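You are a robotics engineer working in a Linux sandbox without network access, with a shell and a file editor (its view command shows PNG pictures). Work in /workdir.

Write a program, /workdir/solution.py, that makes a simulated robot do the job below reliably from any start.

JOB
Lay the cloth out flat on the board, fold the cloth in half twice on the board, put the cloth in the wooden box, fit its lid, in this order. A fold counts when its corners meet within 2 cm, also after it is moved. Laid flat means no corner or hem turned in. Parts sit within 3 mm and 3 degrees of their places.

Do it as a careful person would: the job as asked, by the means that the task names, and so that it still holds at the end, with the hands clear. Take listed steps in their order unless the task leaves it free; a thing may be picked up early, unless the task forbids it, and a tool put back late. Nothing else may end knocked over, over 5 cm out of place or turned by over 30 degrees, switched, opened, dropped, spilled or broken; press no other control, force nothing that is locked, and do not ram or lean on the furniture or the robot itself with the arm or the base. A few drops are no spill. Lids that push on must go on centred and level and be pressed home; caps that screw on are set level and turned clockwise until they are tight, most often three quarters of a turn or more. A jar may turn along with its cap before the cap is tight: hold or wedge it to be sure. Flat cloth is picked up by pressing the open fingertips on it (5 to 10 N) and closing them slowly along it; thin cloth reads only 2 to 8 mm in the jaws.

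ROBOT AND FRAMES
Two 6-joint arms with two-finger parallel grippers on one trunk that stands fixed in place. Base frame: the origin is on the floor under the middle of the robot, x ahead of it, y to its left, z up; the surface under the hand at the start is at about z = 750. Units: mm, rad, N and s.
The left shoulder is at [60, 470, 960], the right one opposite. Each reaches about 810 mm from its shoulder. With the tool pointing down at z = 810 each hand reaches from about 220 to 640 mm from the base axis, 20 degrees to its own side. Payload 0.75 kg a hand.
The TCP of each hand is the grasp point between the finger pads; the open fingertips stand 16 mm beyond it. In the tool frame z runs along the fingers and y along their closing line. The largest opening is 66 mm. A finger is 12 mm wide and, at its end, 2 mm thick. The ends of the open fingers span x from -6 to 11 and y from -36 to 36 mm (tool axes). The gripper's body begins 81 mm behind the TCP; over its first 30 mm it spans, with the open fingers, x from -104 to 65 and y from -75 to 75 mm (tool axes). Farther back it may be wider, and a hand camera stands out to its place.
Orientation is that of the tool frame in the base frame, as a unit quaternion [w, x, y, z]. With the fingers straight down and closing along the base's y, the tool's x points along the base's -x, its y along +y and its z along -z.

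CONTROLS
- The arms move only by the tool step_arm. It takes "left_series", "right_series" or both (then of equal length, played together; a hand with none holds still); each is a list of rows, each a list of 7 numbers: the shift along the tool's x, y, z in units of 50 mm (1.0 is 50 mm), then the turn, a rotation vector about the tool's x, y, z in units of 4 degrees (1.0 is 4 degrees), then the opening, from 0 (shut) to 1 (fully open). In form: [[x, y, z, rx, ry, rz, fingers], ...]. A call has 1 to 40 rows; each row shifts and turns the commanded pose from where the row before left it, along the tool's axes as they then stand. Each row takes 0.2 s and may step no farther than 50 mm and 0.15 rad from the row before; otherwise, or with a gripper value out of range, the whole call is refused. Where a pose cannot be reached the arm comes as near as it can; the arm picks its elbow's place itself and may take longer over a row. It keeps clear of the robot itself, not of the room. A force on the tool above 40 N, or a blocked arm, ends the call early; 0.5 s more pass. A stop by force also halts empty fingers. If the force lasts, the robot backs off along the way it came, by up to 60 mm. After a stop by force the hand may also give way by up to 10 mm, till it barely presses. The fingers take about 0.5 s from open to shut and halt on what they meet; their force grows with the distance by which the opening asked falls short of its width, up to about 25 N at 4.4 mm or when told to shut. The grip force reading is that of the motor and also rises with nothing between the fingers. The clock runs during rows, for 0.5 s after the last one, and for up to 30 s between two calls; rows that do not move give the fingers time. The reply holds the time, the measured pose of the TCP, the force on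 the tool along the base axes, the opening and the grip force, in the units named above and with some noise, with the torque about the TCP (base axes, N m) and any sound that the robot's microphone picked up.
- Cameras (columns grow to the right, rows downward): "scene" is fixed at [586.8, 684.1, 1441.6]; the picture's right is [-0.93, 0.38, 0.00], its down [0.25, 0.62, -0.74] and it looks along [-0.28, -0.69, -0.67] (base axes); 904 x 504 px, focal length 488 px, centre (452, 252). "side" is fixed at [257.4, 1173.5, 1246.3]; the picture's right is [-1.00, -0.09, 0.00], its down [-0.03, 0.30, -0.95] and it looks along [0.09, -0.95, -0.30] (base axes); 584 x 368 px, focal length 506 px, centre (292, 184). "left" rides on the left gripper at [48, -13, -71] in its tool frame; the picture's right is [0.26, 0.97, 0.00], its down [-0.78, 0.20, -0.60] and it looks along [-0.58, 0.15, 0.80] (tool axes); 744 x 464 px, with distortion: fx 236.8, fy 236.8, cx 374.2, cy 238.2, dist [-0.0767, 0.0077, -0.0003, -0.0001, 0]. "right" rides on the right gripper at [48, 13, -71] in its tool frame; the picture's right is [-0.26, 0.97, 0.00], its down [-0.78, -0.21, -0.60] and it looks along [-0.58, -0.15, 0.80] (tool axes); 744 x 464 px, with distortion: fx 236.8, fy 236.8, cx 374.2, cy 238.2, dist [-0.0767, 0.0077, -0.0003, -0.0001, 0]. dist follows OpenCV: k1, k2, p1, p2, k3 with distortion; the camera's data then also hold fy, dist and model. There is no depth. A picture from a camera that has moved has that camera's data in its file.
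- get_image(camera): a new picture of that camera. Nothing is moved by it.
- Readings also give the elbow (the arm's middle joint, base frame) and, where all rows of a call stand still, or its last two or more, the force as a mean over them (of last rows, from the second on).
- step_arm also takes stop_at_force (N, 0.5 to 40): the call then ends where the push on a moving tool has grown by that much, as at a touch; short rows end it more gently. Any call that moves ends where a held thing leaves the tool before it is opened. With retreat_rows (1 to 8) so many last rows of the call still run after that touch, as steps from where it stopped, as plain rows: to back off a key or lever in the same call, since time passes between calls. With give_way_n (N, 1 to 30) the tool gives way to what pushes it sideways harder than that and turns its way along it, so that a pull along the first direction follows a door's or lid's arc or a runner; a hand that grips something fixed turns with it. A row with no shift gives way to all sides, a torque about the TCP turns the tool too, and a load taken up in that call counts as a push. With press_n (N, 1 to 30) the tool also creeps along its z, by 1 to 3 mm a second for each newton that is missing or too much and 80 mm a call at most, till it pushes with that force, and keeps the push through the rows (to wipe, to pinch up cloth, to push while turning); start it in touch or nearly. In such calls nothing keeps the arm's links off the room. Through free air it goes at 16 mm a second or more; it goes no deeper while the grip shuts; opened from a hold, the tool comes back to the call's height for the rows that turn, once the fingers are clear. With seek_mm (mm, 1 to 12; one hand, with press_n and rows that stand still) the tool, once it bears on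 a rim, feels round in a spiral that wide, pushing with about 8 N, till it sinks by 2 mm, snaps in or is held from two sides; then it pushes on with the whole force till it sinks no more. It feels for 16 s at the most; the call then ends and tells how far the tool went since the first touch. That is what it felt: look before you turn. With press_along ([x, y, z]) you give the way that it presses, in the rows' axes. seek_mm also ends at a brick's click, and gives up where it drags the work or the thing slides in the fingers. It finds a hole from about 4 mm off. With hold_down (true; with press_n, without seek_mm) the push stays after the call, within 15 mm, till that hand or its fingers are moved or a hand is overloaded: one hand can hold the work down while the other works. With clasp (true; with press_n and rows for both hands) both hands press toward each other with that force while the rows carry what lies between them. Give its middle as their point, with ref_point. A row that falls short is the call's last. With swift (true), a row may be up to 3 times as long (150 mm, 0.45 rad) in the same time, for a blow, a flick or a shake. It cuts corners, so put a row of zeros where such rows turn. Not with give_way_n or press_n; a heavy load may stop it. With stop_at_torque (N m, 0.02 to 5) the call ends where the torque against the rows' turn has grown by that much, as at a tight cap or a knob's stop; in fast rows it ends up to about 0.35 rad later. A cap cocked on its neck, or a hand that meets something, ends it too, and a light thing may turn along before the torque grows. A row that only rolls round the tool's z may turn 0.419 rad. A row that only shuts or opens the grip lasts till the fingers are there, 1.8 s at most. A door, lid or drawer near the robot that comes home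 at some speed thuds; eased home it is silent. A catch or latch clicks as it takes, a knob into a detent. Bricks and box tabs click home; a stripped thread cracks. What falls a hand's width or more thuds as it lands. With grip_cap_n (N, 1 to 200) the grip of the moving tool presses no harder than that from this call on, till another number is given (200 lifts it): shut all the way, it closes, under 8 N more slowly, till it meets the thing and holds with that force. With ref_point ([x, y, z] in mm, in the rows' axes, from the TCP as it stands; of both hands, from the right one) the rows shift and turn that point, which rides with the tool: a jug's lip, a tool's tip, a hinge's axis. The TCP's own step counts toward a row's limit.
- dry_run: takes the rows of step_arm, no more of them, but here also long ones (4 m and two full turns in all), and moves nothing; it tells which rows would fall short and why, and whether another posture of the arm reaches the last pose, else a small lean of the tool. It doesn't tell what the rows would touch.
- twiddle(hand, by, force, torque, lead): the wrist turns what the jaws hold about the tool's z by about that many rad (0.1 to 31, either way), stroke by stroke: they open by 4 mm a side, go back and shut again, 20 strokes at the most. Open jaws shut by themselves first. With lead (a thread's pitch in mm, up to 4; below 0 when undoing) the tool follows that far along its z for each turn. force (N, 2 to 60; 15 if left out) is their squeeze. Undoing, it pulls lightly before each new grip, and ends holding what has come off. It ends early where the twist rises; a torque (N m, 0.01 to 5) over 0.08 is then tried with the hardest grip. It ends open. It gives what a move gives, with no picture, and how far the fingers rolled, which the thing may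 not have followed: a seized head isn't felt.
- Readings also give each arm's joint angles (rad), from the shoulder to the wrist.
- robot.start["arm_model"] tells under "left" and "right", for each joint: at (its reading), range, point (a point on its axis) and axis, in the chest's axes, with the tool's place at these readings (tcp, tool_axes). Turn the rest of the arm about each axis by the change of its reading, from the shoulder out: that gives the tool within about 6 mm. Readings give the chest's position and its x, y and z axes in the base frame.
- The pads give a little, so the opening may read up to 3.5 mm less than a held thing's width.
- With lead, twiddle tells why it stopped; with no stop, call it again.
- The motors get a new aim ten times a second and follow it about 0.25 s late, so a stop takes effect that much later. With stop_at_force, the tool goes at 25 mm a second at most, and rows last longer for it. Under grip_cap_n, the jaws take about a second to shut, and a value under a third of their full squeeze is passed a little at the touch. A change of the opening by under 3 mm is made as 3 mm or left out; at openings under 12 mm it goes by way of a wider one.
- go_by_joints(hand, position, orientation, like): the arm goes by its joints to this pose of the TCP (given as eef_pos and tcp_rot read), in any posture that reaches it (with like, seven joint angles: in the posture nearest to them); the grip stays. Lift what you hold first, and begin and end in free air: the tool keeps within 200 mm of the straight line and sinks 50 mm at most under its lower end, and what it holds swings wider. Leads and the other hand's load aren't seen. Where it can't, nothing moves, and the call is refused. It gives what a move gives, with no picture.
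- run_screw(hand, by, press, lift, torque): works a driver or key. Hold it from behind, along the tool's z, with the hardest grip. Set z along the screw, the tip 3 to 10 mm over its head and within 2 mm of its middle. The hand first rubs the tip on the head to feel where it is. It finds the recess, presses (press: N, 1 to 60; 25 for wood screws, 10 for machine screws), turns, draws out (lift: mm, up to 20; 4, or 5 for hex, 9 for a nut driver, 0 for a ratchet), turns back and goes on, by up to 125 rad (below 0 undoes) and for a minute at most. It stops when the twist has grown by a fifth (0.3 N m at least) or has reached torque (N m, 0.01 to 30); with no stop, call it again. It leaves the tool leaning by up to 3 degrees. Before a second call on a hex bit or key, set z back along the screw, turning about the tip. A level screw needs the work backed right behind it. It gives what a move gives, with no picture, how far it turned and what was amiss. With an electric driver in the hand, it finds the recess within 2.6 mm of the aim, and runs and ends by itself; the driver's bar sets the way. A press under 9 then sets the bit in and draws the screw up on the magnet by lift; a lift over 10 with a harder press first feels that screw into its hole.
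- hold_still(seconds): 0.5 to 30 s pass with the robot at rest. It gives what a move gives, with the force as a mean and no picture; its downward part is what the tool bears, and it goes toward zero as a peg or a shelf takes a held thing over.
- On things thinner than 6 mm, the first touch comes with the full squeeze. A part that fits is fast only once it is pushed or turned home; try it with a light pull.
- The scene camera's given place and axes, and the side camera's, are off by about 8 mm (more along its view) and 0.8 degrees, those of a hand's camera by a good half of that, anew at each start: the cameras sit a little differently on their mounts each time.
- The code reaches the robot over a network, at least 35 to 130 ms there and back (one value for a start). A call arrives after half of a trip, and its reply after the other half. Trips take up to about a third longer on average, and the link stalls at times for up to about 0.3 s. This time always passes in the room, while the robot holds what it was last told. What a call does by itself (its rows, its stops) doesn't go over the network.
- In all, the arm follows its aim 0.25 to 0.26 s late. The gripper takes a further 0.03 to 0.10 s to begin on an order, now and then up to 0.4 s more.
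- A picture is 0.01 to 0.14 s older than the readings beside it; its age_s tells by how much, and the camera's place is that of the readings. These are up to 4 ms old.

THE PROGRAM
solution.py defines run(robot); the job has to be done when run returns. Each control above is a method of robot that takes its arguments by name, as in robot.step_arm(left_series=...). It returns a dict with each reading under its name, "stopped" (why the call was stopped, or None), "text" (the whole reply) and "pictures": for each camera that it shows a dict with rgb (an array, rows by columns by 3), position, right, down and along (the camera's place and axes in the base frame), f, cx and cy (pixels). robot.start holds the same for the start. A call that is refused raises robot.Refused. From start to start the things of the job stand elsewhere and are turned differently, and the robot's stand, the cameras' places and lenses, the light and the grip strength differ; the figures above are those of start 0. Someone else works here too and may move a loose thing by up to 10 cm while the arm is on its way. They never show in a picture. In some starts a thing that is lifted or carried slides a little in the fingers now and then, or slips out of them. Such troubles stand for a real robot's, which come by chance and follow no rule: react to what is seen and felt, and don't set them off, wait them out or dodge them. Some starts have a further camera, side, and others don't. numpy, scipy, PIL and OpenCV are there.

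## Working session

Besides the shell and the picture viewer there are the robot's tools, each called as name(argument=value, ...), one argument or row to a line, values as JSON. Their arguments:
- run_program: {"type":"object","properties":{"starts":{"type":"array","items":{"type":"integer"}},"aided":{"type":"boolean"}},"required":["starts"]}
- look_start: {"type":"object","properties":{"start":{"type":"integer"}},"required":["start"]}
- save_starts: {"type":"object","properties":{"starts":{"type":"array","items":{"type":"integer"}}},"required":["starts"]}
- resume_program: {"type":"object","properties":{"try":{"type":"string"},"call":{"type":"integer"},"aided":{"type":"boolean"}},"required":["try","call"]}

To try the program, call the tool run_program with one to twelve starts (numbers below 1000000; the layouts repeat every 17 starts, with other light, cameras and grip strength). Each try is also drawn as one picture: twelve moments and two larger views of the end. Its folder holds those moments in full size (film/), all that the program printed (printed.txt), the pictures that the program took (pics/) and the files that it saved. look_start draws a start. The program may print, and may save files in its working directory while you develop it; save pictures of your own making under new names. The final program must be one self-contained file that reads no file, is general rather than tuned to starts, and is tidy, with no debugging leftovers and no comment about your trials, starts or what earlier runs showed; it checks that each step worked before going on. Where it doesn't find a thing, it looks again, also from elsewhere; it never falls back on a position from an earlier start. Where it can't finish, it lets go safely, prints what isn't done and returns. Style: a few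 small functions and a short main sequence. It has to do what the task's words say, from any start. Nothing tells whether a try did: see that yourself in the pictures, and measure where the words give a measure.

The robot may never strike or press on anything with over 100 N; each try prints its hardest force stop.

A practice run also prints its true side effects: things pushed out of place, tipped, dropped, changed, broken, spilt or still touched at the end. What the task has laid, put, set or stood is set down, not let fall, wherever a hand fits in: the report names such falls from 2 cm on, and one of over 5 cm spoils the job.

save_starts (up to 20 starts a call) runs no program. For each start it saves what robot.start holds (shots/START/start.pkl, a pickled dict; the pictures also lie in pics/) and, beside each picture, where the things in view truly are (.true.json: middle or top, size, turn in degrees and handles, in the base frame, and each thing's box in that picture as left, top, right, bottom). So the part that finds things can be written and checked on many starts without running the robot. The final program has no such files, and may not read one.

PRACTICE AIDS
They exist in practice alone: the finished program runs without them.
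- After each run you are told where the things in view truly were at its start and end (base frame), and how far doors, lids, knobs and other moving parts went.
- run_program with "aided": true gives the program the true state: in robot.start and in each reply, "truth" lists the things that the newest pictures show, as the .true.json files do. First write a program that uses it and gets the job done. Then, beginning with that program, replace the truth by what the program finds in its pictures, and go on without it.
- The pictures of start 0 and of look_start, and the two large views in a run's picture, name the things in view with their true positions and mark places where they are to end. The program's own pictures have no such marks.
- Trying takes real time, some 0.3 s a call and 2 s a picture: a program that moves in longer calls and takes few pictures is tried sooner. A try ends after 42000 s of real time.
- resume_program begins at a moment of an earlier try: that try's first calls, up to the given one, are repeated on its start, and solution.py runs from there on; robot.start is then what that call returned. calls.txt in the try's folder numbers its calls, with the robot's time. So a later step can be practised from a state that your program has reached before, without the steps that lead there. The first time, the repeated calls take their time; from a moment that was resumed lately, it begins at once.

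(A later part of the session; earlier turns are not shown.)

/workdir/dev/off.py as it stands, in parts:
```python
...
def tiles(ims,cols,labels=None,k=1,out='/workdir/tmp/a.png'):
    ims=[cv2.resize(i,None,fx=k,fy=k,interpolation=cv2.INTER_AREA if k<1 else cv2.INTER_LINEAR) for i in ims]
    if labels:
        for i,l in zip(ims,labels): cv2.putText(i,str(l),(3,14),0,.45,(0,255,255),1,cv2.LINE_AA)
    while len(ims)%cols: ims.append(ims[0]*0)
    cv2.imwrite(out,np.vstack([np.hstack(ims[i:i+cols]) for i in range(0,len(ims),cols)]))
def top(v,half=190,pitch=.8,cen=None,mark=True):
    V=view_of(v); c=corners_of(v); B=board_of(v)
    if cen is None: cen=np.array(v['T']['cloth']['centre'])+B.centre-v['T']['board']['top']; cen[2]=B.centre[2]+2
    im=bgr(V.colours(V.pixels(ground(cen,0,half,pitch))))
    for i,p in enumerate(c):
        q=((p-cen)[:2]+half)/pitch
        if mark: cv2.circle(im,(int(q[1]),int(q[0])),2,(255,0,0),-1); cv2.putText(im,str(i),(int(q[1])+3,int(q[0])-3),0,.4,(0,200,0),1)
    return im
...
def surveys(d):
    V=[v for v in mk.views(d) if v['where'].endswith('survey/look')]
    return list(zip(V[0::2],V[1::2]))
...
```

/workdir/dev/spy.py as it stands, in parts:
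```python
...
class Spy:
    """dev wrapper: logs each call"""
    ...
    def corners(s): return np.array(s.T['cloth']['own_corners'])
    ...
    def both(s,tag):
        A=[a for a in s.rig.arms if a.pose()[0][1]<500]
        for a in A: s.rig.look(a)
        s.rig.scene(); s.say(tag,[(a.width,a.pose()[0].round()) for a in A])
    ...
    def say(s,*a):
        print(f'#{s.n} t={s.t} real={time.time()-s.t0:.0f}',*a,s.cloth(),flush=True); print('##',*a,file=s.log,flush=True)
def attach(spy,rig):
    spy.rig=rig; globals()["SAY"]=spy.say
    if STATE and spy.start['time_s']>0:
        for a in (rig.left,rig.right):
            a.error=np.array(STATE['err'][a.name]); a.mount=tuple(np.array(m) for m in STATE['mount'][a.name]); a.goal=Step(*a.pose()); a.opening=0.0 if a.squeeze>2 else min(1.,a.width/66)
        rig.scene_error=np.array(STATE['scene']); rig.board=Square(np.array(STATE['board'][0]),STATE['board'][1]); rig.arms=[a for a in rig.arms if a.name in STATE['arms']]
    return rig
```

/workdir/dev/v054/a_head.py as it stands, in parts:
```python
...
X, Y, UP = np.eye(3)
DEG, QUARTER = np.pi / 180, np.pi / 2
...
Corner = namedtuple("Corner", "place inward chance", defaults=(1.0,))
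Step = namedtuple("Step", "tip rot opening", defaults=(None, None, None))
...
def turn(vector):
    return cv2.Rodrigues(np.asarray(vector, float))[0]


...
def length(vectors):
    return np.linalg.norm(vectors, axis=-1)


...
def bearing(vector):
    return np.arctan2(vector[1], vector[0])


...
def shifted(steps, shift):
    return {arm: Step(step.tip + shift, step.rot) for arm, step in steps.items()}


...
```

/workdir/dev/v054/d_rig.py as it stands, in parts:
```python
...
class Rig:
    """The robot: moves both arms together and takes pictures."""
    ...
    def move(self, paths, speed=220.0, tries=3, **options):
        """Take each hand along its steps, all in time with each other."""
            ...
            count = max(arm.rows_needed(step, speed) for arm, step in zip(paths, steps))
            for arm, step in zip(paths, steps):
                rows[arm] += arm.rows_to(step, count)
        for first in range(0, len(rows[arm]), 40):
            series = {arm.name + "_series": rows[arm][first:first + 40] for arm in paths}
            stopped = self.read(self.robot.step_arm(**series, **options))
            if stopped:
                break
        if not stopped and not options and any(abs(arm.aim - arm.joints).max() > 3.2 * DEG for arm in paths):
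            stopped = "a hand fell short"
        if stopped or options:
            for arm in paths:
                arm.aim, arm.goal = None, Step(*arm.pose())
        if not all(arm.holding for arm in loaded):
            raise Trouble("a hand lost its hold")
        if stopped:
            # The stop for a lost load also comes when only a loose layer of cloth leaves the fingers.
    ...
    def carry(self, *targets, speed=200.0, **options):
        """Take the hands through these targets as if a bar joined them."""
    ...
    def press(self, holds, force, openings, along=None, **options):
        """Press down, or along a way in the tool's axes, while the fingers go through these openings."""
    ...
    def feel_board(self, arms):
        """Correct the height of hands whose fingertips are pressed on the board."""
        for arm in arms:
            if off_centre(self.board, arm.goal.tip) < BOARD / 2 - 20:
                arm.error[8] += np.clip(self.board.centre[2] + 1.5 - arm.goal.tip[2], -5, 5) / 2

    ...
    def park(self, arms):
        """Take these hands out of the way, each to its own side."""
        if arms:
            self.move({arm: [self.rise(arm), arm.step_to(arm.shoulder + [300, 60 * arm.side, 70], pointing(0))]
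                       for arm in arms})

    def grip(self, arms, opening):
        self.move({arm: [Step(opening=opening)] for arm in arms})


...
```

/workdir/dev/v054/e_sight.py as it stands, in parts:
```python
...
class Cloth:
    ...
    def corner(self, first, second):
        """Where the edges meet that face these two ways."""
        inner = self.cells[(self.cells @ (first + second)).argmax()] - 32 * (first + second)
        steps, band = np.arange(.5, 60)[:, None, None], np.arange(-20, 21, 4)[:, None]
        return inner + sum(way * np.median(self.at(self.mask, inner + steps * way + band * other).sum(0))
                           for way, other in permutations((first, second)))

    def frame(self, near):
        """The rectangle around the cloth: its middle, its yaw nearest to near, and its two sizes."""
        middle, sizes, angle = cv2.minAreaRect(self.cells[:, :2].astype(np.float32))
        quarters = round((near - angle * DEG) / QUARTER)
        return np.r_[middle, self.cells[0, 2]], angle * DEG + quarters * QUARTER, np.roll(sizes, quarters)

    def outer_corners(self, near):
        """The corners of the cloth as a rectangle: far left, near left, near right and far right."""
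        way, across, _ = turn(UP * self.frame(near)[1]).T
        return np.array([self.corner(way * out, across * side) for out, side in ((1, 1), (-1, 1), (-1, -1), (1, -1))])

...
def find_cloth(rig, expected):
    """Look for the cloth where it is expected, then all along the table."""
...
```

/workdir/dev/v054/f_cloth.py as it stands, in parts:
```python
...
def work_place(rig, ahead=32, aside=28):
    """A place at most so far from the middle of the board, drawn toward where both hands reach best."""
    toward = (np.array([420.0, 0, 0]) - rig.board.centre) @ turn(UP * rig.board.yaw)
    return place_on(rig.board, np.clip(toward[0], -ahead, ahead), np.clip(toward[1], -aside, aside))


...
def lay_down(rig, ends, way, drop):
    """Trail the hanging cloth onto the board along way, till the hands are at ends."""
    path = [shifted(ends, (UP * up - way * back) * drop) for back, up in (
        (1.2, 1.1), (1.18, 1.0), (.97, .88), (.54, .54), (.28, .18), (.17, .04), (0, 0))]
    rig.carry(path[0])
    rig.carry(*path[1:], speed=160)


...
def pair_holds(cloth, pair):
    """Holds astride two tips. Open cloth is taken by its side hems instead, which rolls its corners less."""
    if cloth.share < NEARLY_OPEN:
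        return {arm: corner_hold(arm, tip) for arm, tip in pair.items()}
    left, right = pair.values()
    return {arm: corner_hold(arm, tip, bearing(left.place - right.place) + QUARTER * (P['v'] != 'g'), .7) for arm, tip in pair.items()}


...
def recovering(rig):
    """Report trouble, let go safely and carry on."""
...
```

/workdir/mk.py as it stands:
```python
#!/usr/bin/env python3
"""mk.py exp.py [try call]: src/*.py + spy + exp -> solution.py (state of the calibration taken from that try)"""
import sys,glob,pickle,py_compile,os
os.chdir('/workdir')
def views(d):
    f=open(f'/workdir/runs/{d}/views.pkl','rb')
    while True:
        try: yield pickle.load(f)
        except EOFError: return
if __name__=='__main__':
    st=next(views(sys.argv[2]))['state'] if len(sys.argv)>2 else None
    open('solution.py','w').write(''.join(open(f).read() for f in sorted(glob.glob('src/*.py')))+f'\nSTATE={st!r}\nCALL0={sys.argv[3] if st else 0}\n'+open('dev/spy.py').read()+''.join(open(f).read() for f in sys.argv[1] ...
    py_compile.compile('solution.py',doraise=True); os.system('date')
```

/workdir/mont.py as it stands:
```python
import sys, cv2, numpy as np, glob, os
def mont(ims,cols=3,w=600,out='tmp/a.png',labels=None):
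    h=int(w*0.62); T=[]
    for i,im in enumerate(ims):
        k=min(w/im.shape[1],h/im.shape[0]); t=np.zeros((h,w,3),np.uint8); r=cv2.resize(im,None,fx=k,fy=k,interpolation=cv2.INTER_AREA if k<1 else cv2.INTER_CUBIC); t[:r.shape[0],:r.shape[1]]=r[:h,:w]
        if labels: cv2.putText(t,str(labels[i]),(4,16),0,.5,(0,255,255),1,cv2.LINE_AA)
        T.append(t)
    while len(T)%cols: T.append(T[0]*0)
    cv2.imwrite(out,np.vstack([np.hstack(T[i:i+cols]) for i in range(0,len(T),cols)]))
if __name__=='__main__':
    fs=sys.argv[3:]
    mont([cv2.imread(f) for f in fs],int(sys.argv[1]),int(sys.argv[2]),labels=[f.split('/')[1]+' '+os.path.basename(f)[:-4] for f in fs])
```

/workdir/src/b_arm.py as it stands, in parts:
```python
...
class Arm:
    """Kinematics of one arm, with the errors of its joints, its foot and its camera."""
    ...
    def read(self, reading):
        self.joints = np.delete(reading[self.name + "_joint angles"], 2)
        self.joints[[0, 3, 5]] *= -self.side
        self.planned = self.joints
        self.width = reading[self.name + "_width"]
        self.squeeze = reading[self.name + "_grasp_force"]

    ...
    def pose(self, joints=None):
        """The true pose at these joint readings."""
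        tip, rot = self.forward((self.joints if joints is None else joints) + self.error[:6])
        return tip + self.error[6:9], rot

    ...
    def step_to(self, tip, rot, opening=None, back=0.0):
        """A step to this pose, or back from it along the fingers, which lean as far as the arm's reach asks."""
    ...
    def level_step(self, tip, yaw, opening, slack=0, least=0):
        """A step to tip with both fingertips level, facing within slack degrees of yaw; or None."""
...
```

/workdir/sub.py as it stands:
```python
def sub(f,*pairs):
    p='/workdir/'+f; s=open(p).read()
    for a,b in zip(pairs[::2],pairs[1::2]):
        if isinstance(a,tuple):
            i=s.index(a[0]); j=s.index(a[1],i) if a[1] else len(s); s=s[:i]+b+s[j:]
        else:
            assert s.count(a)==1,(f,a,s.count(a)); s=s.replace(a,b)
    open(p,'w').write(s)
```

```bash
cd /workdir && cat dev/off.py tmp/v3.py tmp/v2.py tmp/v1.py; cat pq; nproc
```

```text
"""offline helpers: load src + rebuild views"""
import sys,glob,pickle; sys.path.insert(0,'/workdir')
import mk
from mont import mont
exec(''.join(open(f).read() for f in sorted(glob.glob('/workdir/src/*.py'))))
np.set_printoptions(precision=1,suppress=True,linewidth=200)
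def arm_of(v,name):
    a=Arm.__new__(Arm); a.name=name; a.side=1 if name=='left' else -1; a.shoulder=np.array([60.,470*a.side,960]); s=v['state']
    a.error=np.array(s['err'][name]); a.mount=tuple(np.array(m) for m in s['mount'][name]); a.joints=v['q'][name]; a.width=v['w'][name]; return a
def pic_of(v):
    p=dict(v['pic']); p['rgb']=cv2.imdecode(p['rgb'],1); return developed(p)
def view_of(v):
    p=pic_of(v)
    if v['cam']=='scene':
        e=np.array(v['state']['scene']); return View(p,p['position']+e[:3],turn(e[3:])@camera_axes(p))
    return arm_of(v,v['cam']).view(p)
def board_of(v): b=v['state']['board']; return Square(np.array(b[0]),b[1])
def corners_of(v):
    T=v['T']; return np.array(T['cloth']['own_corners'])+board_of(v).centre-np.array(T['board']['top'])
def bgr(c): return np.ascontiguousarray(np.clip(c,0,255).astype(np.uint8)[...,::-1])
def tiles(ims,cols,labels=None,k=1,out='/workdir/tmp/a.png'):
    ims=[cv2.resize(i,None,fx=k,fy=k,interpolation=cv2.INTER_AREA if k<1 else cv2.INTER_LINEAR) for i in ims]
    if labels:
        for i,l in zip(ims,labels): cv2.putText(i,str(l),(3,14),0,.45,(0,255,255),1,cv2.LINE_AA)
    while len(ims)%cols: ims.append(ims[0]*0)
    cv2.imwrite(out,np.vstack([np.hstack(ims[i:i+cols]) for i in range(0,len(ims),cols)]))
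def top(v,half=190,pitch=.8,cen=None,mark=True):
    V=view_of(v); c=corners_of(v); B=board_of(v)
    if cen is None: cen=np.array(v['T']['cloth']['centre'])+B.centre-v['T']['board']['top']; cen[2]=B.centre[2]+2
    im=bgr(V.colours(V.pixels(ground(cen,0,half,pitch))))
    for i,p in enumerate(c):
        q=((p-cen)[:2]+half)/pitch
        if mark: cv2.circle(im,(int(q[1]),int(q[0])),2,(255,0,0),-1); cv2.putText(im,str(i),(int(q[1])+3,int(q[0])-3),0,.4,(0,200,0),1)
    return im
def show(C,v,half=220,p=1.2):
    B=board_of(v); cen=C.cells.mean(0); im=top(v,half,p,cen); f=lambda x:tuple(int(k) for k in (((x-cen)[:2]+half)/p)[::-1])
    for x in C.points[C.mask&~ndimage.binary_erosion(C.mask)]: cv2.circle(im,f(x),0,(0,255,0),-1)
    for c in C.tips()[:7]: cv2.line(im,f(c.place),f(c.place+heading(c.inward)*25),(0,0,255),1); cv2.putText(im,f'{c.chance:.2f}'[1:],f(c.place+heading(c.inward)*25),0,.45,(0,0,0),2)
    return im
def surveys(d):
    V=[v for v in mk.views(d) if v['where'].endswith('survey/look')]
    return list(zip(V[0::2],V[1::2]))
def cloth_of(P): return Cloth([view_of(v) for v in P],np.array(P[0]['T']['cloth']['centre']),board_of(P[0]))
"""v3.py dir from to: hand pictures cropped round the fingers, scene crops; one row a camera"""
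exec(open('/workdir/dev/off.py').read())
V=[v for v in mk.views(sys.argv[1]) if int(sys.argv[2])<=v['n']<=int(sys.argv[3])]; R=[]
for cam in ('left','right','scene'):
    r=[]
    for v in V:
        if v['cam']!=cam: continue
        if cam=='scene': c=view_of(v).pixels(np.array(v['T']['cloth']['centre'])+UP*15); im=cv2.getRectSubPix(pic_of(v)['rgb'],(210,170),tuple(c))
        elif 'survey' in v['where']: im=top(v,185,1)[35:335,:,::-1]
        else: im=pic_of(v)['rgb'][20:380,152:596]
        im=cv2.resize(bgr(im),(370,300),interpolation=cv2.INTER_CUBIC); cv2.putText(im,f"{cam} {v['n']}",(3,14),0,.45,(0,255,255),1); r.append(im)
    if r: R.append(r)
n=max(map(len,R)); tiles([i for r in R for i in r+[r[0]*0]*(n-len(r))],n)
a=cv2.imread('/workdir/tmp/a.png'); k=min(1,2000/a.shape[1]); cv2.imwrite('/workdir/tmp/'+(sys.argv[4] if len(sys.argv)>4 else 'a')+'.png',cv2.resize(a,None,fx=k,fy=k,interpolation=cv2.INTER_AREA))
"""v2.py dir [from to]: crops of scene pictures round the cloth + top views of the surveys"""
exec(open('/workdir/dev/off.py').read())
ims=[];L=[]; a,b=(int(sys.argv[2]),int(sys.argv[3])) if len(sys.argv)>2 else (0,1e9)
for d in sys.argv[1].split(','):
  for v in mk.views(d):
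    if not a<=v['n']<=b or v['cam']=='left': continue
    if v['cam']=='scene':
        V=view_of(v); c=V.pixels(np.array(v['T']['cloth']['centre'])+UP*25); im=cv2.resize(bgr(cv2.getRectSubPix(pic_of(v)['rgb'],(200,200),tuple(c))),(380,380),interpolation=cv2.INTER_CUBIC)
    elif 'survey' not in v['where']: continue
    else: im=cv2.resize(top(v,190,1),(380,380))
    ims.append(im); L.append(f"{d[9:]} #{v['n']}")
tiles(ims,7,L,.74)
exec(open('/workdir/dev/off.py').read())
ims=[];L=[]
for s in sys.argv[2:]:
    for P in surveys(f'{sys.argv[1]}_start{s}'):
        C=cloth_of(P); ims.append(show(C,P[0],200,1.25)); L.append(f"{s} #{P[1]['n']} {C.share:.2f} {'' if C.whole else 'part'}")
tiles(ims,7,L,.88)
#!/bin/bash
# pq RUN [regex]: printed lines without the cloth's truth
for d in $(ls -d runs/$1_* | sort -V); do echo "== ${d#*start}"; sed -E 's/ \[\[-?[0-9]+, .*open.*//; s/ t=\S+ real=[0-9]+//; s/\.0\b//g; s/array//g; s/np.float64//g; s/  +/ /g; s/\[ /[/g' $d/printed.txt | grep -v "^ *$" | grep -E "${2:-.}" | cut -c1-${3:-170}; done
2
```

```bash
cd /workdir && cat dev/e22.py; cat > dev/e24.py <<'E'
P={'v':'c'}
Arm.holding=property(lambda s:s.opening<.09 and s.width>.7)
def pinch(rig,holds,force):
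    rig.park([arm for arm in rig.arms if arm not in holds])
    rig.move({arm:[arm.step_to(hold.tip+UP*110,*hold[1:])] for arm,hold in holds.items()},tries=1)
    rig.move({arm:[Step(hold.tip+UP*up,hold.rot) for up in (50,20,7)] for arm,hold in holds.items()},130)
    rig.press(holds,P['f'],[1.0]*8); rig.feel_board(holds)
    widest=max(hold.opening for hold in holds.values())
    st=rig.press(holds,P['f'],[*np.arange(widest-.06,.2,-.06),*[P['o']/66]*3],grip_cap_n=P['cap'])
    SAY('pinched',dict(P),st,[(a.width,a.squeeze) for a in holds])
def run(robot):
    spy=Spy(robot); rig=attach(spy,Rig(spy))
    try:
        for o,cap,f in ((4.5,200,5),(3,200,5),(1.5,200,5),(0,6,5)):
            P.update(o=o,cap=cap,f=f)
            cloth=find_cloth(rig,work_place(rig)); SAY('before')
            C=cloth.outer_corners(rig.board.yaw); mid=cloth.cells.mean(0)
            pair={a:Corner(c,bearing(mid-c)) for a,c in zip(rig.arms,C[::3])}
            holds=pair_holds(cloth,pair); pinch(rig,holds,7)
            now={a:a.goal for a in holds}
            with recovering(rig):
                rig.carry(shifted(now,UP*70-X*25),shifted(now,UP*130-X*70)); rig.robot.both('up'); SAY([(a.width,a.squeeze) for a in holds])
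                rig.carry(shifted(now,UP*70-X*30),shifted(now,UP*25-X*12),shifted(now,UP*8-X*4),speed=100)
                rig.grip(holds,1.0)
        cloth=find_cloth(rig,work_place(rig)); SAY('end')
    except Exception: import traceback; spy.say(traceback.format_exc()[-700:])
    print(' '*3000)
E
./mk.py dev/e24.py 016_start2 127
```

```text
P={'h':4,'v':'c'}
def closeups(rig,arm,p,faces,dist=45,up=25,lean=35):
    for face in faces:
        with suppress(Trouble):
            st=arm.step_to(p-heading(face)*dist+UP*up,pointing(face,lean*DEG),1.0)
            rig.move({arm:[arm.step_to(st.tip+UP*60,st.rot,1.0),st,Step()]}); rig.look(arm); rig.move({arm:[arm.step_to(st.tip+UP*60,st.rot,1.0)]})
def run(robot):
    spy=Spy(robot); rig=attach(spy,Rig(spy))
    try:
        cloth=find_cloth(rig,work_place(rig)); C=cloth.outer_corners(rig.board.yaw); p=C[2]; SAY(C)
        rig.park([rig.left]); closeups(rig,rig.right,p+heading(.8)*12,(1.2,1.57,2.2),35,12,45)
        hold={rig.left:rig.left.level_step(p+heading(.9)*110,-1.8,.7,30)}
        pinch(rig,hold,7); rig.carry(shifted(hold,UP*150+X*60)); SAY('lifted')
        rig.scene(); q=spy.corners()[1]+rig.board.centre-spy.T['board']['top']
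        closeups(rig,rig.right,q,(.9,1.57,2.1),40,0,80)
        SAY('seen')
    except Exception: import traceback; spy.say(traceback.format_exc()[-700:])
    print(' '*3000)
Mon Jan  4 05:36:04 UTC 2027
```

resume_program(
  try="016_start2",
  call=127,
  aided=true,
)

```text
start 2: the program ran to its end; ended at 346 s after 67 calls; force stops 0; side effects: none; picture: runs/059_start2/film.png
truly, at the start (base frame, mm): cloth middle [427.0, 351.0, 755.0], its own corners [[405.0, 417.0, 734.0], [342.0, 364.0, 741.0], [535.0, 308.0, 734.0], [442.0, 409.0, 734.0]], 22% lying open; board top [421.0, -32.0, 739.0], turned -91.0 degrees; cloth box top [324.0, -381.0, 739.0], turned -91.0 degrees; wooden lid middle [600.0, -383.0, 755.0], turned -117.0 degrees; wooden box middle [324.0, -381.0, 755.0], turned -91.0 degrees
truly, at the end (base frame, mm): cloth middle [426.0, 6.0, 741.0], its own corners [[268.0, -153.0, 740.0], [578.0, -134.0, 740.0], [579.0, 136.0, 742.0], [280.0, 162.0, 741.0]], 95% lying open; board top [421.0, -32.0, 739.0], turned -91.0 degrees; cloth box top [324.0, -381.0, 739.0], turned -91.0 degrees; wooden lid middle [600.0, -383.0, 755.0], turned -117.0 degrees; wooden box middle [324.0, -381.0, 755.0], turned -91.0 degrees
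```

```bash
cd /workdir && cut -c1-260 runs/059_start2/printed.txt; python3 tmp/v3.py 059_start2 127 200
```

```text
#134 t=242.1 real=11 before [[260, -155, 740], [573, -147, 741], [570, 165, 740], [257, 151, 742]] open=0.99 top=749.0
#138 t=253.6 real=23 pinched {'v': 'c', 'o': 4.5, 'cap': 200, 'f': 5} None [(2.3, 23.6), (4.2, 1.4)] [[262, -156, 740], [570, -125, 740], [568, 137, 740], [261, 154, 742]] open=0.94 top=755.0
#144 t=258.6 real=38 up [(4.9, array([485., 137., 864.])), (4.2, array([ 486., -122.,  870.]))] [[260, -156, 740], [498, -124, 873], [496, 137, 875], [266, 154, 742]] open=0.72 top=888.0
#144 t=258.6 real=38 [(4.9, 0.4), (4.2, 0.6)] [[260, -156, 740], [498, -124, 873], [496, 137, 875], [266, 154, 742]] open=0.72 top=888.0
#149 t=267.7 real=50 before [[261, -157, 740], [572, -140, 740], [575, 142, 740], [265, 154, 742]] open=0.97 top=755.0
#153 t=280.0 real=64 pinched {'v': 'c', 'o': 3, 'cap': 200, 'f': 5} stopped in row 11 (left hand): the held thing left the tool; the commanded pose is now the measured one [(3.4, 1.9), (3.0, 0.4)] [[263, -156, 740], [569, -127, 740], [576, 131, 740], [267, 156
#159 t=283.8 real=76 up [(3.0, array([492., 130., 867.])), (3.0, array([ 486., -122.,  868.]))] [[263, -156, 740], [499, -125, 870], [505, 130, 869], [267, 156, 742]] open=0.72 top=884.0
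#159 t=283.8 real=76 [(3.0, 1.4), (3.0, 0.8)] [[263, -156, 740], [499, -125, 870], [505, 130, 869], [267, 156, 742]] open=0.72 top=884.0
#164 t=293.0 real=86 before [[263, -156, 740], [571, -141, 740], [576, 135, 740], [267, 156, 742]] open=0.96 top=755.0
#168 t=306.0 real=101 pinched {'v': 'c', 'o': 1.5, 'cap': 200, 'f': 5} None [(3.0, 6.7), (3.0, 7.2)] [[266, -156, 740], [570, -126, 741], [573, 123, 741], [276, 161, 741]] open=0.92 top=767.0
#174 t=309.9 real=111 up [(2.7, array([487., 121., 867.])), (2.7, array([ 487., -121.,  870.]))] [[266, -156, 740], [499, -124, 871], [498, 121, 869], [276, 161, 741]] open=0.69 top=891.0
#174 t=309.9 real=111 [(2.7, 6.4), (2.7, 7.3)] [[266, -156, 740], [499, -124, 871], [498, 121, 869], [276, 161, 741]] open=0.69 top=891.0
#179 t=319.0 real=121 before [[266, -156, 740], [574, -135, 741], [579, 135, 742], [276, 160, 741]] open=0.96 top=757.0
#183 t=332.1 real=140 pinched {'v': 'c', 'o': 0, 'cap': 6, 'f': 5} None [(19.4, 4.5), (13.7, 5.7)] [[266, -156, 740], [573, -123, 741], [578, 129, 743], [276, 160, 741]] open=0.95 top=757.0
#189 t=337.0 real=154 up [(2.7, array([494., 121., 868.])), (2.7, array([ 490., -113.,  869.]))] [[268, -153, 740], [504, -115, 869], [506, 121, 869], [280, 162, 741]] open=0.7 top=889.0
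#189 t=337.0 real=154 [(2.7, 6.3), (2.7, 6.2)] [[268, -153, 740], [504, -115, 869], [506, 121, 869], [280, 162, 741]] open=0.7 top=889.0
#194 t=346.1 real=166 end [[268, -153, 740], [578, -134, 740], [579, 136, 742], [280, 162, 741]] open=0.95 top=758.0
                                                                                                                                                                                                                                                                    
```

View /workdir/tmp/a.png

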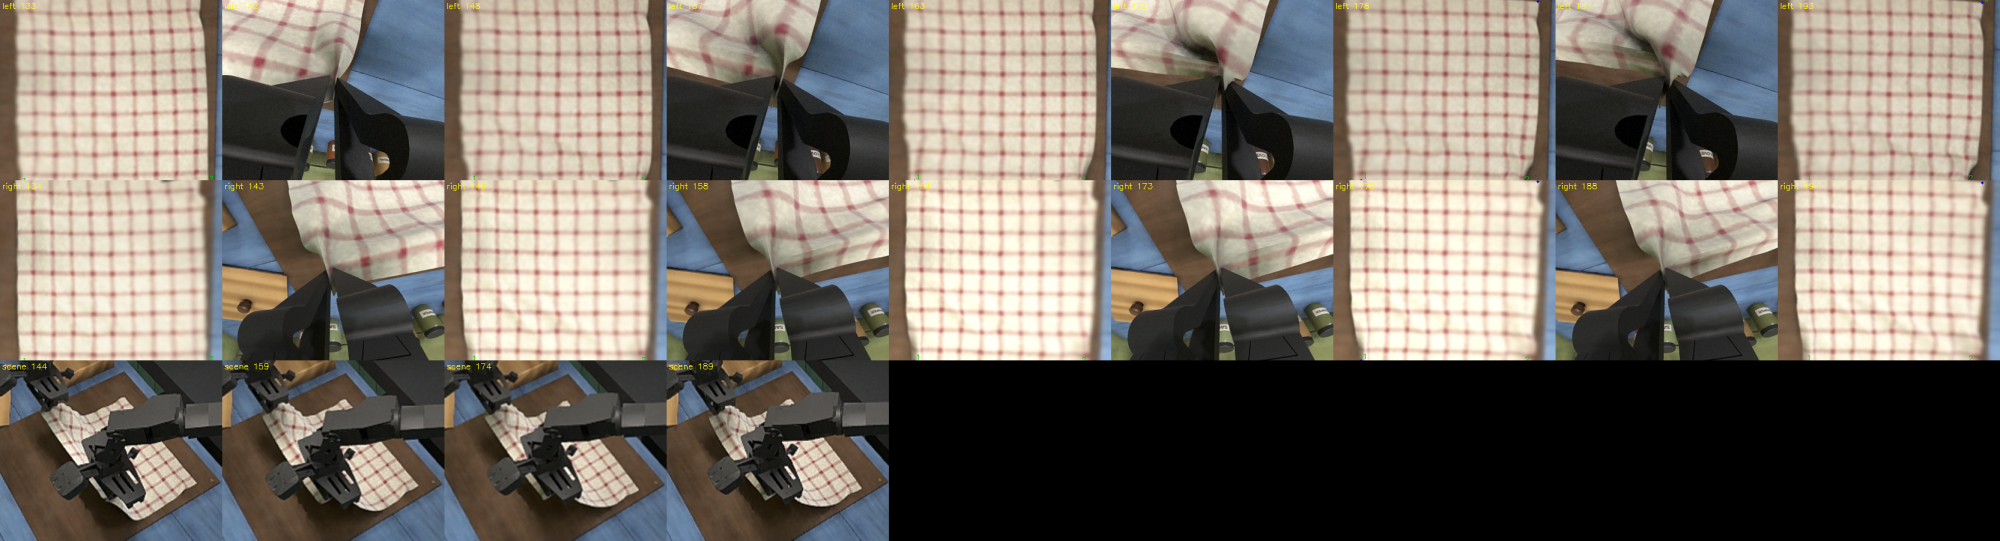

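```bash
cd /workdir
cat > dev/e24.py <<'E'
P={'v':'c'}
Arm.holding=property(lambda s:s.opening<.09 and s.width>.7)
def pinch(rig,holds,force):
    rig.park([arm for arm in rig.arms if arm not in holds])
    rig.move({arm:[arm.step_to(hold.tip+UP*110,*hold[1:])] for arm,hold in holds.items()},tries=1)
    rig.move({arm:[Step(hold.tip+UP*up,hold.rot) for up in (50,20,7)] for arm,hold in holds.items()},130)
    rig.press(holds,P['f'],[1.0]*8); rig.feel_board(holds)
    SAY('pressed',[(a.goal.tip-h.tip).round() for a,h in holds.items()])
    widest=max(hold.opening for hold in holds.values())
    st=rig.press(holds,P['f'],[*np.arange(widest-.06,.2,-.06),*[P['o']/66]*3],grip_cap_n=P['cap'])
    SAY('pinched',st,[(a.width,a.squeeze) for a in holds])
def unpinch(rig,holds,outs,force=3,to=.6):
    rig.press(holds,force,[P['o']/66]*6)
    ops=np.linspace(.2,to,6); d=np.diff(np.r_[0,ops])*33
    ser={a.name+'_series':[[*(outs[a]*k@a.pose()[1]/50),0,0,0,float(o)] for k,o in zip([*d,0,0],[*ops,to,to])] for a in holds}
    st=rig.read(rig.robot.step_arm(**ser,press_n=force,press_along=(-np.mean([a.pose()[1][2] for a in holds],0)).tolist()))
    for a in holds: a.aim,a.goal,a.opening=None,Step(*a.pose()),to
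    SAY('unpinched',st,[(a.width,a.squeeze) for a in holds])
def run(robot):
    spy=Spy(robot); rig=attach(spy,Rig(spy))
    try:
        for o,cap,f in ((1.5,200,5),(1.5,200,5),(1.5,200,5)):
            P.update(o=o,cap=cap,f=f)
            cloth=find_cloth(rig,work_place(rig)); SAY('before')
            way,across,_=turn(UP*cloth.frame(rig.board.yaw)[1]).T
            holds={a:a.level_step(cloth.corner(way,across*a.side)-way*15-across*a.side*31,bearing(way),.68) for a in rig.arms}
            pinch(rig,holds,7); rig.robot.both('in')
            span=length(rig.left.goal.tip-rig.right.goal.tip)-2; way,across,_=turn(UP*rig.board.yaw).T
            ends={a:Step(work_place(rig)+way*131+across*a.side*span/2+UP*8,h.rot) for a,h in holds.items()}
            with recovering(rig):
                rig.carry(shifted({a:a.goal for a in holds},UP*200-X*60))
                lay_down(rig,ends,way,285); rig.robot.both('down')
                unpinch(rig,holds,{a:across*a.side for a in holds})
        cloth=find_cloth(rig,work_place(rig)); SAY('end')
    except Exception: import traceback; spy.say(traceback.format_exc()[-700:])
    print(' '*3000)
E
./mk.py dev/e24.py 016_start2 127
```

```text
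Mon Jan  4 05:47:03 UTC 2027
```

resume_program(
  try="016_start2",
  call=127,
  aided=true,
)

```text
start 2: the program ran to its end; ended at 323 s after 55 calls; force stops 0; side effects: none; picture: runs/060_start2/film.png
truly, at the start (base frame, mm): cloth middle [427.0, 351.0, 755.0], its own corners [[405.0, 417.0, 734.0], [342.0, 364.0, 741.0], [535.0, 308.0, 734.0], [442.0, 409.0, 734.0]], 22% lying open; board top [421.0, -32.0, 739.0], turned -91.0 degrees; cloth box top [324.0, -381.0, 739.0], turned -91.0 degrees; wooden lid middle [600.0, -383.0, 755.0], turned -117.0 degrees; wooden box middle [324.0, -381.0, 755.0], turned -91.0 degrees
truly, at the end (base frame, mm): cloth middle [413.0, -10.0, 741.0], its own corners [[261.0, -171.0, 740.0], [558.0, -159.0, 740.0], [567.0, 146.0, 740.0], [260.0, 145.0, 741.0]], 97% lying open; board top [421.0, -32.0, 739.0], turned -91.0 degrees; cloth box top [324.0, -381.0, 739.0], turned -91.0 degrees; wooden lid middle [600.0, -383.0, 755.0], turned -117.0 degrees; sage jar middle [782.0, -195.0, 780.0], turned -89.0 degrees; juniper jar middle [803.0, 114.0, 780.0], turned -103.0 degrees; laurel jar middle [793.0, -69.0, 771.0], turned -91.0 degrees; myrrh jar middle [790.0, 216.0, 771.0], turned -111.0 degrees; benzoin jar middle [809.0, 29.0, 788.0], turned -74.0 degrees; cassia jar middle [800.0, -283.0, 788.0], turned -110.0 degrees; clove jar middle [792.0, 311.0, 788.0], turned -96.0 degrees; wooden box middle [324.0, -381.0, 755.0], turned -91.0 degrees; orris jar middle [798.0, -381.0, 771.0], turned -103.0 degrees; sandal jar middle [812.0, 396.0, 780.0], turned -90.0 degrees; vetiver jar middle [797.0, -477.0, 780.0], turned -112.0 degrees
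```

```bash
cd /workdir && cut -c1-220 runs/060_start2/printed.txt | sed -E 's/ t=\S+ real=[0-9]+//; s/array//g'; python3 tmp/v3.py 060_start2 127 200
```

```text
#134 before [[260, -155, 740], [573, -147, 741], [570, 165, 740], [257, 151, 742]] open=0.99 top=749.0
#137 pressed [([ 1., -0., -3.]), ([ 0.,  1., -1.])] [[261, -156, 740], [575, -146, 740], [572, 163, 740], [258, 152, 742]] open=0.98 top=748.0
#138 pinched None [(2.7, 6.7), (2.7, 8.0)] [[270, -162, 740], [569, -120, 740], [570, 137, 740], [263, 154, 742]] open=0.93 top=755.0
#141 in [(2.7, ([557., 122., 737.])), (2.7, ([ 558., -105.,  740.]))] [[270, -162, 740], [569, -120, 740], [570, 137, 740], [263, 154, 742]] open=0.93 top=755.0
#152 down [(2.7, ([554., 106., 747.])), (2.7, ([ 550., -118.,  746.]))] [[262, -175, 740], [559, -134, 740], [566, 117, 740], [257, 141, 741]] open=0.92 top=764.0
#154 unpinched None [(39.1, 0.0), (38.8, 0.1)] [[265, -177, 740], [560, -161, 740], [564, 144, 740], [259, 139, 741]] open=0.96 top=751.0
#159 before [[265, -177, 740], [565, -157, 740], [565, 145, 740], [259, 139, 741]] open=0.97 top=749.0
#162 pressed [([ 2.,  1., -2.]), ([ 3.,  2., -0.])] [[265, -177, 740], [568, -154, 740], [569, 141, 740], [259, 139, 741]] open=0.97 top=751.0
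#163 pinched None [(2.7, 7.6), (2.7, 7.6)] [[267, -177, 740], [563, -137, 740], [567, 121, 740], [259, 139, 741]] open=0.93 top=756.0
#166 in [(2.7, ([553., 107., 737.])), (2.7, ([ 552., -120.,  738.]))] [[267, -177, 740], [563, -137, 740], [567, 121, 740], [259, 139, 741]] open=0.93 top=756.0
#174 down [(2.7, ([553., 106., 747.])), (2.7, ([ 547., -118.,  748.]))] [[258, -170, 740], [553, -134, 742], [568, 117, 740], [258, 145, 741]] open=0.94 top=765.0
#176 unpinched None [(39.5, 0.1), (39.1, 0.0)] [[261, -171, 740], [550, -164, 740], [567, 146, 740], [260, 145, 741]] open=0.97 top=751.0
#181 before [[261, -171, 740], [558, -159, 740], [567, 146, 740], [260, 145, 741]] open=0.97 top=750.0
#182 Traceback (most recent call last):
  File "solution.py", line 1190, in run
    pinch(rig,holds,7); rig.robot.both('in')
    ~~~~~^^^^^^^^^^^^^
  File "solution.py", line 1168, in pinch
    rig.move({arm:[arm.step_to(hold.tip+UP*110,*hold[1:])] for arm,hold in holds.items()},tries=1)
    ~~~~~~~~^^^^^^^^^^^^^^^^^^^^^^^^^^^^^^^^^^^^^^^^^^^^^^^^^^^^^^^^^^^^^^^^^^^^^^^^^^^^^^^^^^^^^^
  File "solution.py", line 410, in move
    raise Trouble(stopped)
<run_path>.Trouble: a hand fell short
 [[261, -171, 740], [558, -159, 740], [567, 146, 740], [260, 145, 741]] open=0.97 top=750.0
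                                                                                                                                                                                                                            
```

View /workdir/tmp/a.png

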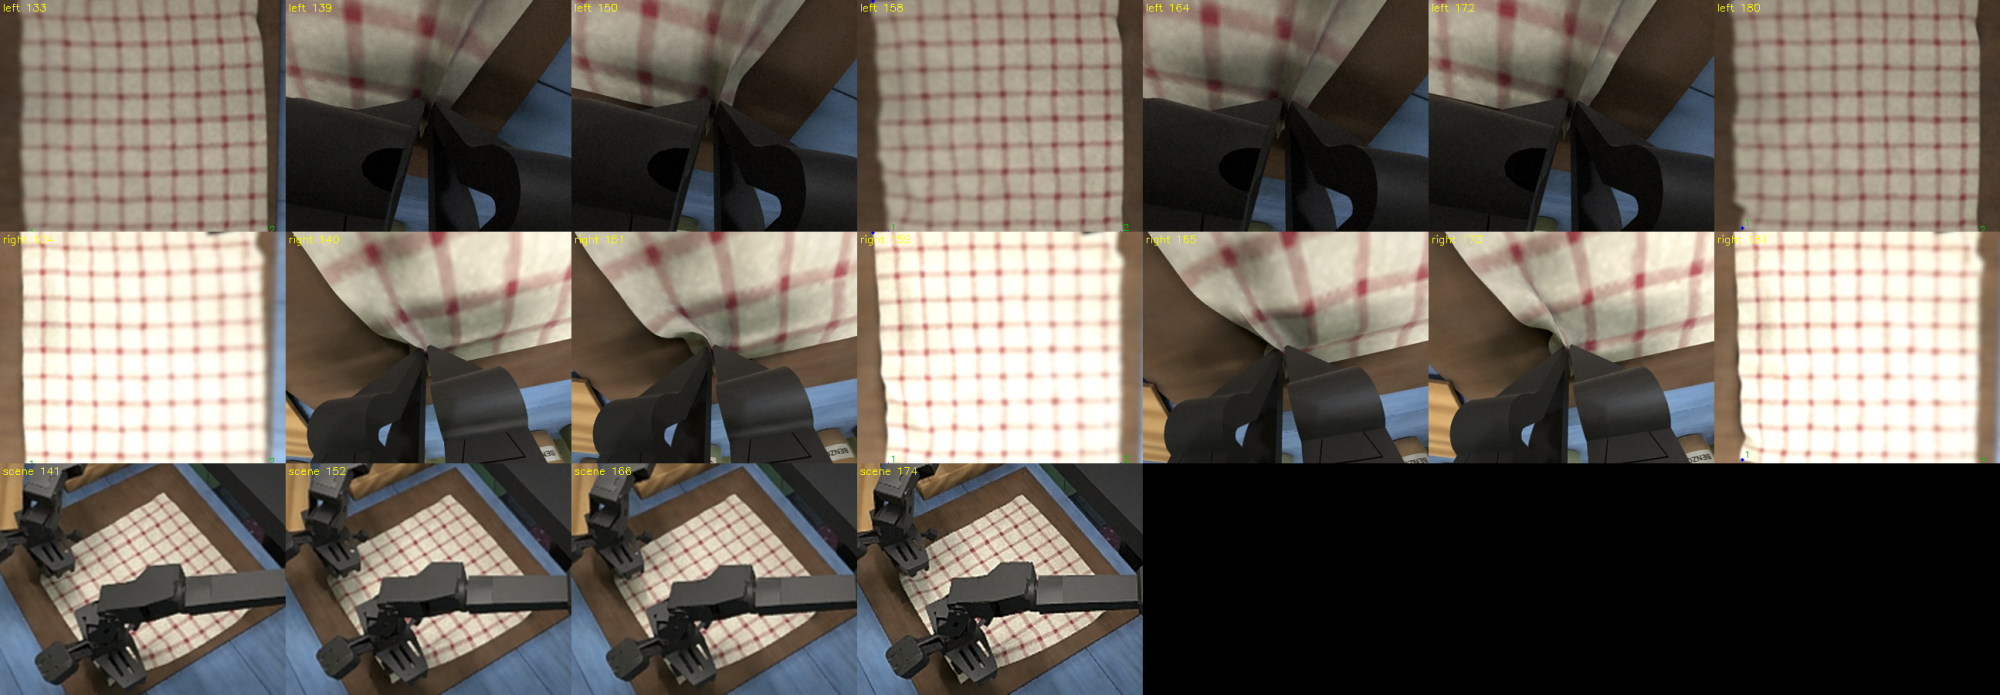

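```bash
cd /workdir; ./lg 060_start2 175 182 | cut -c1-330
cat > tmp/h1.py <<'E'
exec(open('/workdir/dev/off.py').read())
ims=[];L=[]
for d in sorted(glob.glob('runs/054_*'),key=lambda d:int(d.split('start')[1])):
    P=surveys(d[5:])[0]; ims.append(top(P[0],160,.9)); L.append(d[9:])
tiles(ims,6,L,.93)
E
python3 tmp/h1.py
```

```text
175 unpinch/press t=309.7 
 l [556. 103.8 738.3] e=[2.5 -2. -6.7] F=[-7.0, 4.4, 5.3] w=2.7 g=7.4 lean=7
 r [548. -117.1 738.9] e=[-0.3 2.1 -6.1] F=[-10.5, -7.5, 7.5] w=2.7 g=8.3 lean=6
176 unpinch t=311.9 
 l [552.8 113.1 738.4] e=[-3.2 9.2 0. ] F=[11.0, -11.0, 7.2] w=39.5 g=0.1 lean=7
 r [546.3 -126.5 739.5] e=[-1.6 -9.4 0.5] F=[10.2, 9.7, 7.2] w=39.1 g=0.0 lean=7
## unpinched None [(39.5, 0.1), (39.1, 0.0)]
177 go_by_joints find_cloth/survey/anchor t=312.7 
 l [552.5 113.2 739.3] e=[-0.3 0.2 0.9] F=[-6.1, 5.0, -0.2] w=39.9 g=0.1 lean=7
178 go_by_joints find_cloth/survey/anchor t=313.5 
 r [546.1 -126.2 739.4] e=[-0.2 0.3 -0. ] F=[-1.3, -0.1, 0.3] w=39.5 g=0.0 lean=7
179 find_cloth/survey t=318.1 
 l [418.2 185.3 1107. ] e=[-1.7 -1. -0. ] F=[7.7, -6.0, 3.5] w=63.8 g=0.1 lean=16
 r [416.8 -195.5 1105.7] e=[-3.1 -1.8 -1.3] F=[9.5, 5.6, 5.9] w=65.7 g=0.0 lean=16
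180 pic left find_cloth/survey/look
181 pic right find_cloth/survey/look
## before
182 pinch t=322.5 
 l [557.8 112. 851.5] e=[1.8 -2.3 2.5] F=[-11.8, 9.1, -0.5] w=46.0 g=0.0 lean=9
 r [550.5 -131.1 850.4] e=[-1.4 -3.4 1.4] F=[-11.4, -8.8, 0.4] w=44.5 g=0.1 lean=6
## Traceback (most recent call last):
 File "solution.py", line 1190, in run
 pinch(rig,holds,7); rig.robot.both('in')
 ~~~~~^^^^^^^^^^^^^
 File "solution.py", line 1168, in pinch
 rig.move({arm:[arm.step_to(hold.tip+UP*110,*hold[1:])] for arm,hold in holds.items()},tries=1)
 ~~~~~~~~^^^^^^^^^^^^^^^^^^^^^^^^^^^^^^^^^^^^^^^^^^^^^^^^^^^^^^^^^^^^^^^^^^^^^^^^^^^^^^^^^^^^^^
 File "solution.py", line 410, in move
 raise Trouble(stopped)
<run_path>.Trouble: a hand fell short
```

View /workdir/tmp/a.png

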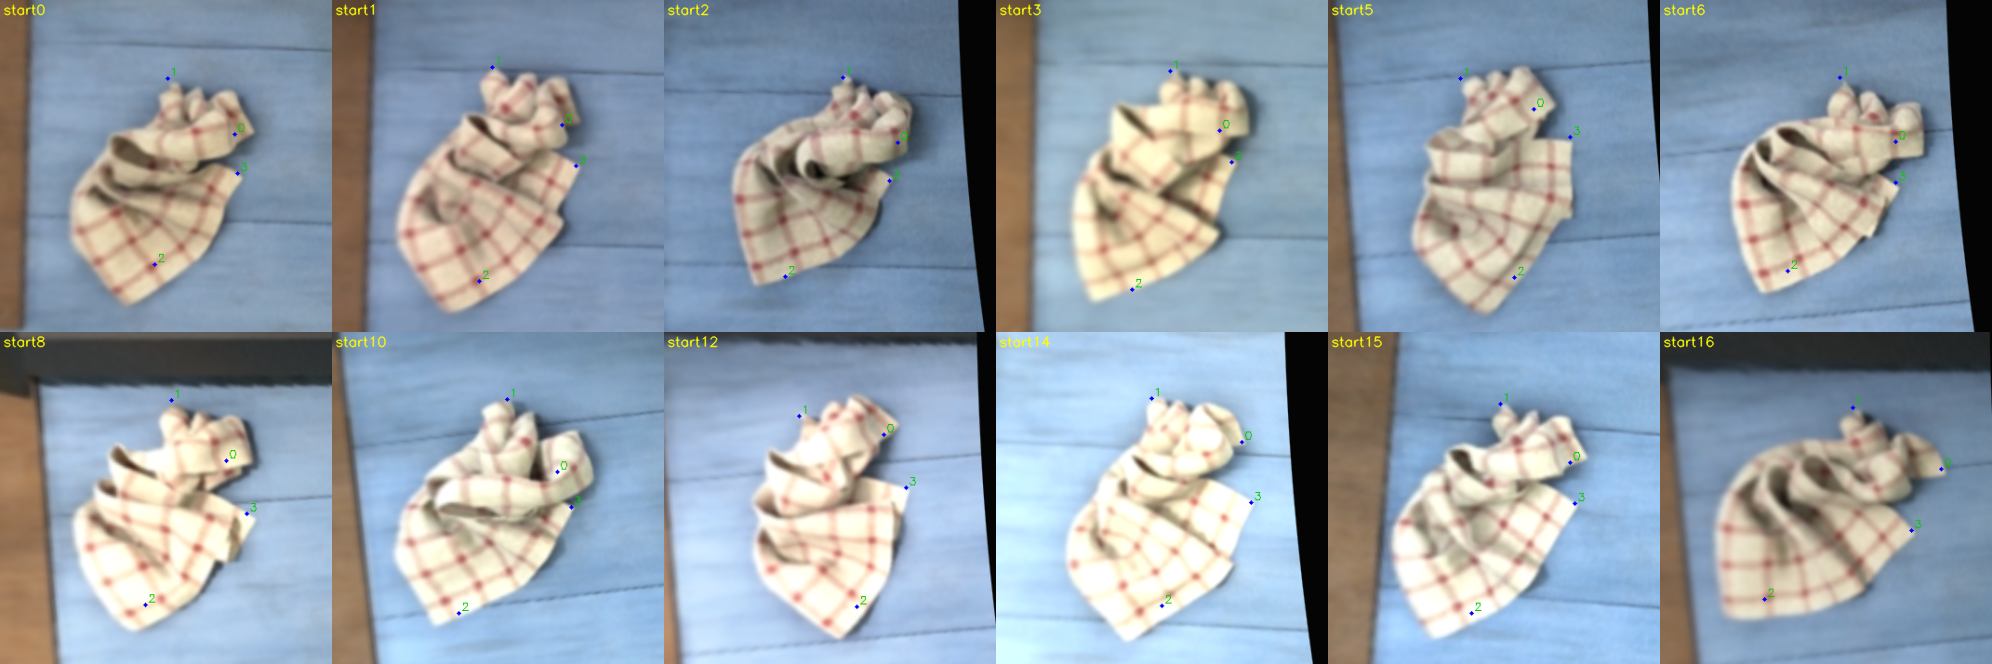

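```bash
cd /workdir && python3 - <<'E'
from sub import sub
sub('src/d_rig.py','abs(arm.aim - arm.joints).max() > 3.2 * DEG','abs(arm.planned - arm.joints).max() > 3 * DEG')
s=open('dev/e24.py').read()
s=s[:s.index('def run(')]+'''def run(robot):
    spy=Spy(robot); rig=attach(spy,Rig(spy))
    try:
        for o in (7,0):
            P.update(o=o,cap=200,f=5)
            cloth=find_cloth(rig,work_place(rig)); SAY('before')
            way,across,_=turn(UP*cloth.frame(rig.board.yaw)[1]).T
            T=spy.corners()+rig.board.centre-spy.T['board']['top']; holds={}
            for a in rig.arms:
                c=cloth.corner(way,across*a.side); c[:2]=T[length(T-c).argmin(),:2]; out=(way+across*a.side)/2**.5
                holds[a]=a.level_step(c-out*10,bearing(out)-a.side*QUARTER,.55)
            pinch(rig,holds,7); rig.robot.both('in')
            with recovering(rig):
                now={a:a.goal for a in holds}
                rig.carry(shifted(now,UP*90-X*40)); rig.robot.both('up'); rig.carry(shifted(now,UP*8))
                rig.grip(holds,1.)
        cloth=find_cloth(rig,work_place(rig)); SAY('end')
    except Exception: import traceback; spy.say(traceback.format_exc()[-700:])
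    print(' '*3000)
'''
open('dev/e25.py','w').write(s.replace('s.opening<.09','s.opening<.12'))
E
./mk.py dev/e25.py 016_start2 127
cat > pc <<'E'
#!/bin/bash
# pc DIR [width]: printed with the cloth's truth, compact
sed -E 's/ t=\S+ real=[0-9]+//; s/array//g; s/np.float64//g; s/\.0?([], )])/\1/g; s/, /,/g; s/  +/ /g' runs/$1/printed.txt | grep -v '^ *$' | grep -E "${3:-.}" | cut -c1-${2:-200}
E
chmod +x pc
```

```text
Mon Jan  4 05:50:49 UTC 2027
```

resume_program(
  try="016_start2",
  call=127,
  aided=true,
)

```text
start 2: the program ran to its end; ended at 282 s after 43 calls; force stops 0; side effects: none; picture: runs/061_start2/film.png
truly, at the start (base frame, mm): cloth middle [427.0, 351.0, 755.0], its own corners [[405.0, 417.0, 734.0], [342.0, 364.0, 741.0], [535.0, 308.0, 734.0], [442.0, 409.0, 734.0]], 22% lying open; board top [421.0, -32.0, 739.0], turned -91.0 degrees; cloth box top [324.0, -381.0, 739.0], turned -91.0 degrees; wooden lid middle [600.0, -383.0, 755.0], turned -117.0 degrees; wooden box middle [324.0, -381.0, 755.0], turned -91.0 degrees
truly, at the end (base frame, mm): cloth middle [444.0, -11.0, 741.0], its own corners [[282.0, -165.0, 740.0], [587.0, -159.0, 740.0], [608.0, 133.0, 740.0], [300.0, 152.0, 741.0]], 97% lying open; board top [421.0, -32.0, 739.0], turned -91.0 degrees; cloth box top [324.0, -381.0, 739.0], turned -91.0 degrees; wooden lid middle [600.0, -383.0, 755.0], turned -117.0 degrees; wooden box middle [324.0, -381.0, 755.0], turned -91.0 degrees
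```

```bash
cd /workdir && ./pc 061_start2
```

```text
#134 before [[260,-155,740],[573,-147,741],[570,165,740],[257,151,742]] open=0.99 top=749.0
#137 pressed [([ 2, 0,-4]),([ 0, 3,-0])] [[260,-155,740],[574,-147,740],[572,163,740],[258,151,742]] open=0.98 top=748.0
#138 pinched None [(5.3,0),(6.8,0)] [[273,-158,740],[576,-146,740],[574,164,740],[271,155,742]] open=0.98 top=748.0
#141 in [(5.3,([565,155,736])),(6.8,([ 565,-135, 739]))] [[273,-158,740],[576,-146,740],[574,164,740],[271,155,742]] open=0.98 top=748.0
#147 up [(6.1,([525,155,828])),(7.2,([ 526,-134, 830]))] [[273,-158,740],[581,-144,740],[580,164,740],[271,155,742]] open=0.99 top=747.0
#152 before [[273,-158,740],[581,-144,740],[580,164,740],[271,155,742]] open=0.99 top=747.0
#155 pressed [([ 1, 1,-4]),([ 0, 1,-1])] [[273,-158,740],[583,-144,740],[582,162,740],[271,155,742]] open=0.99 top=747.0
#156 pinched None [(0,16.9),(2.3,27.7)] [[283,-158,740],[577,-133,740],[584,161,740],[286,156,742]] open=0.98 top=754.0
#159 in [(0,([573,153,736])),(2.3,([ 573,-132, 739]))] [[283,-158,740],[577,-133,740],[584,161,740],[286,156,742]] open=0.98 top=754.0
#165 up [(0,([531,152,829])),(2.3,([ 532,-134, 827]))] [[269,-158,740],[538,-139,821],[609,126,740],[300,156,741]] open=0.93 top=841.0
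#170 end [[282,-165,740],[587,-159,740],[608,133,740],[300,152,741]] open=0.97 top=752.0
```

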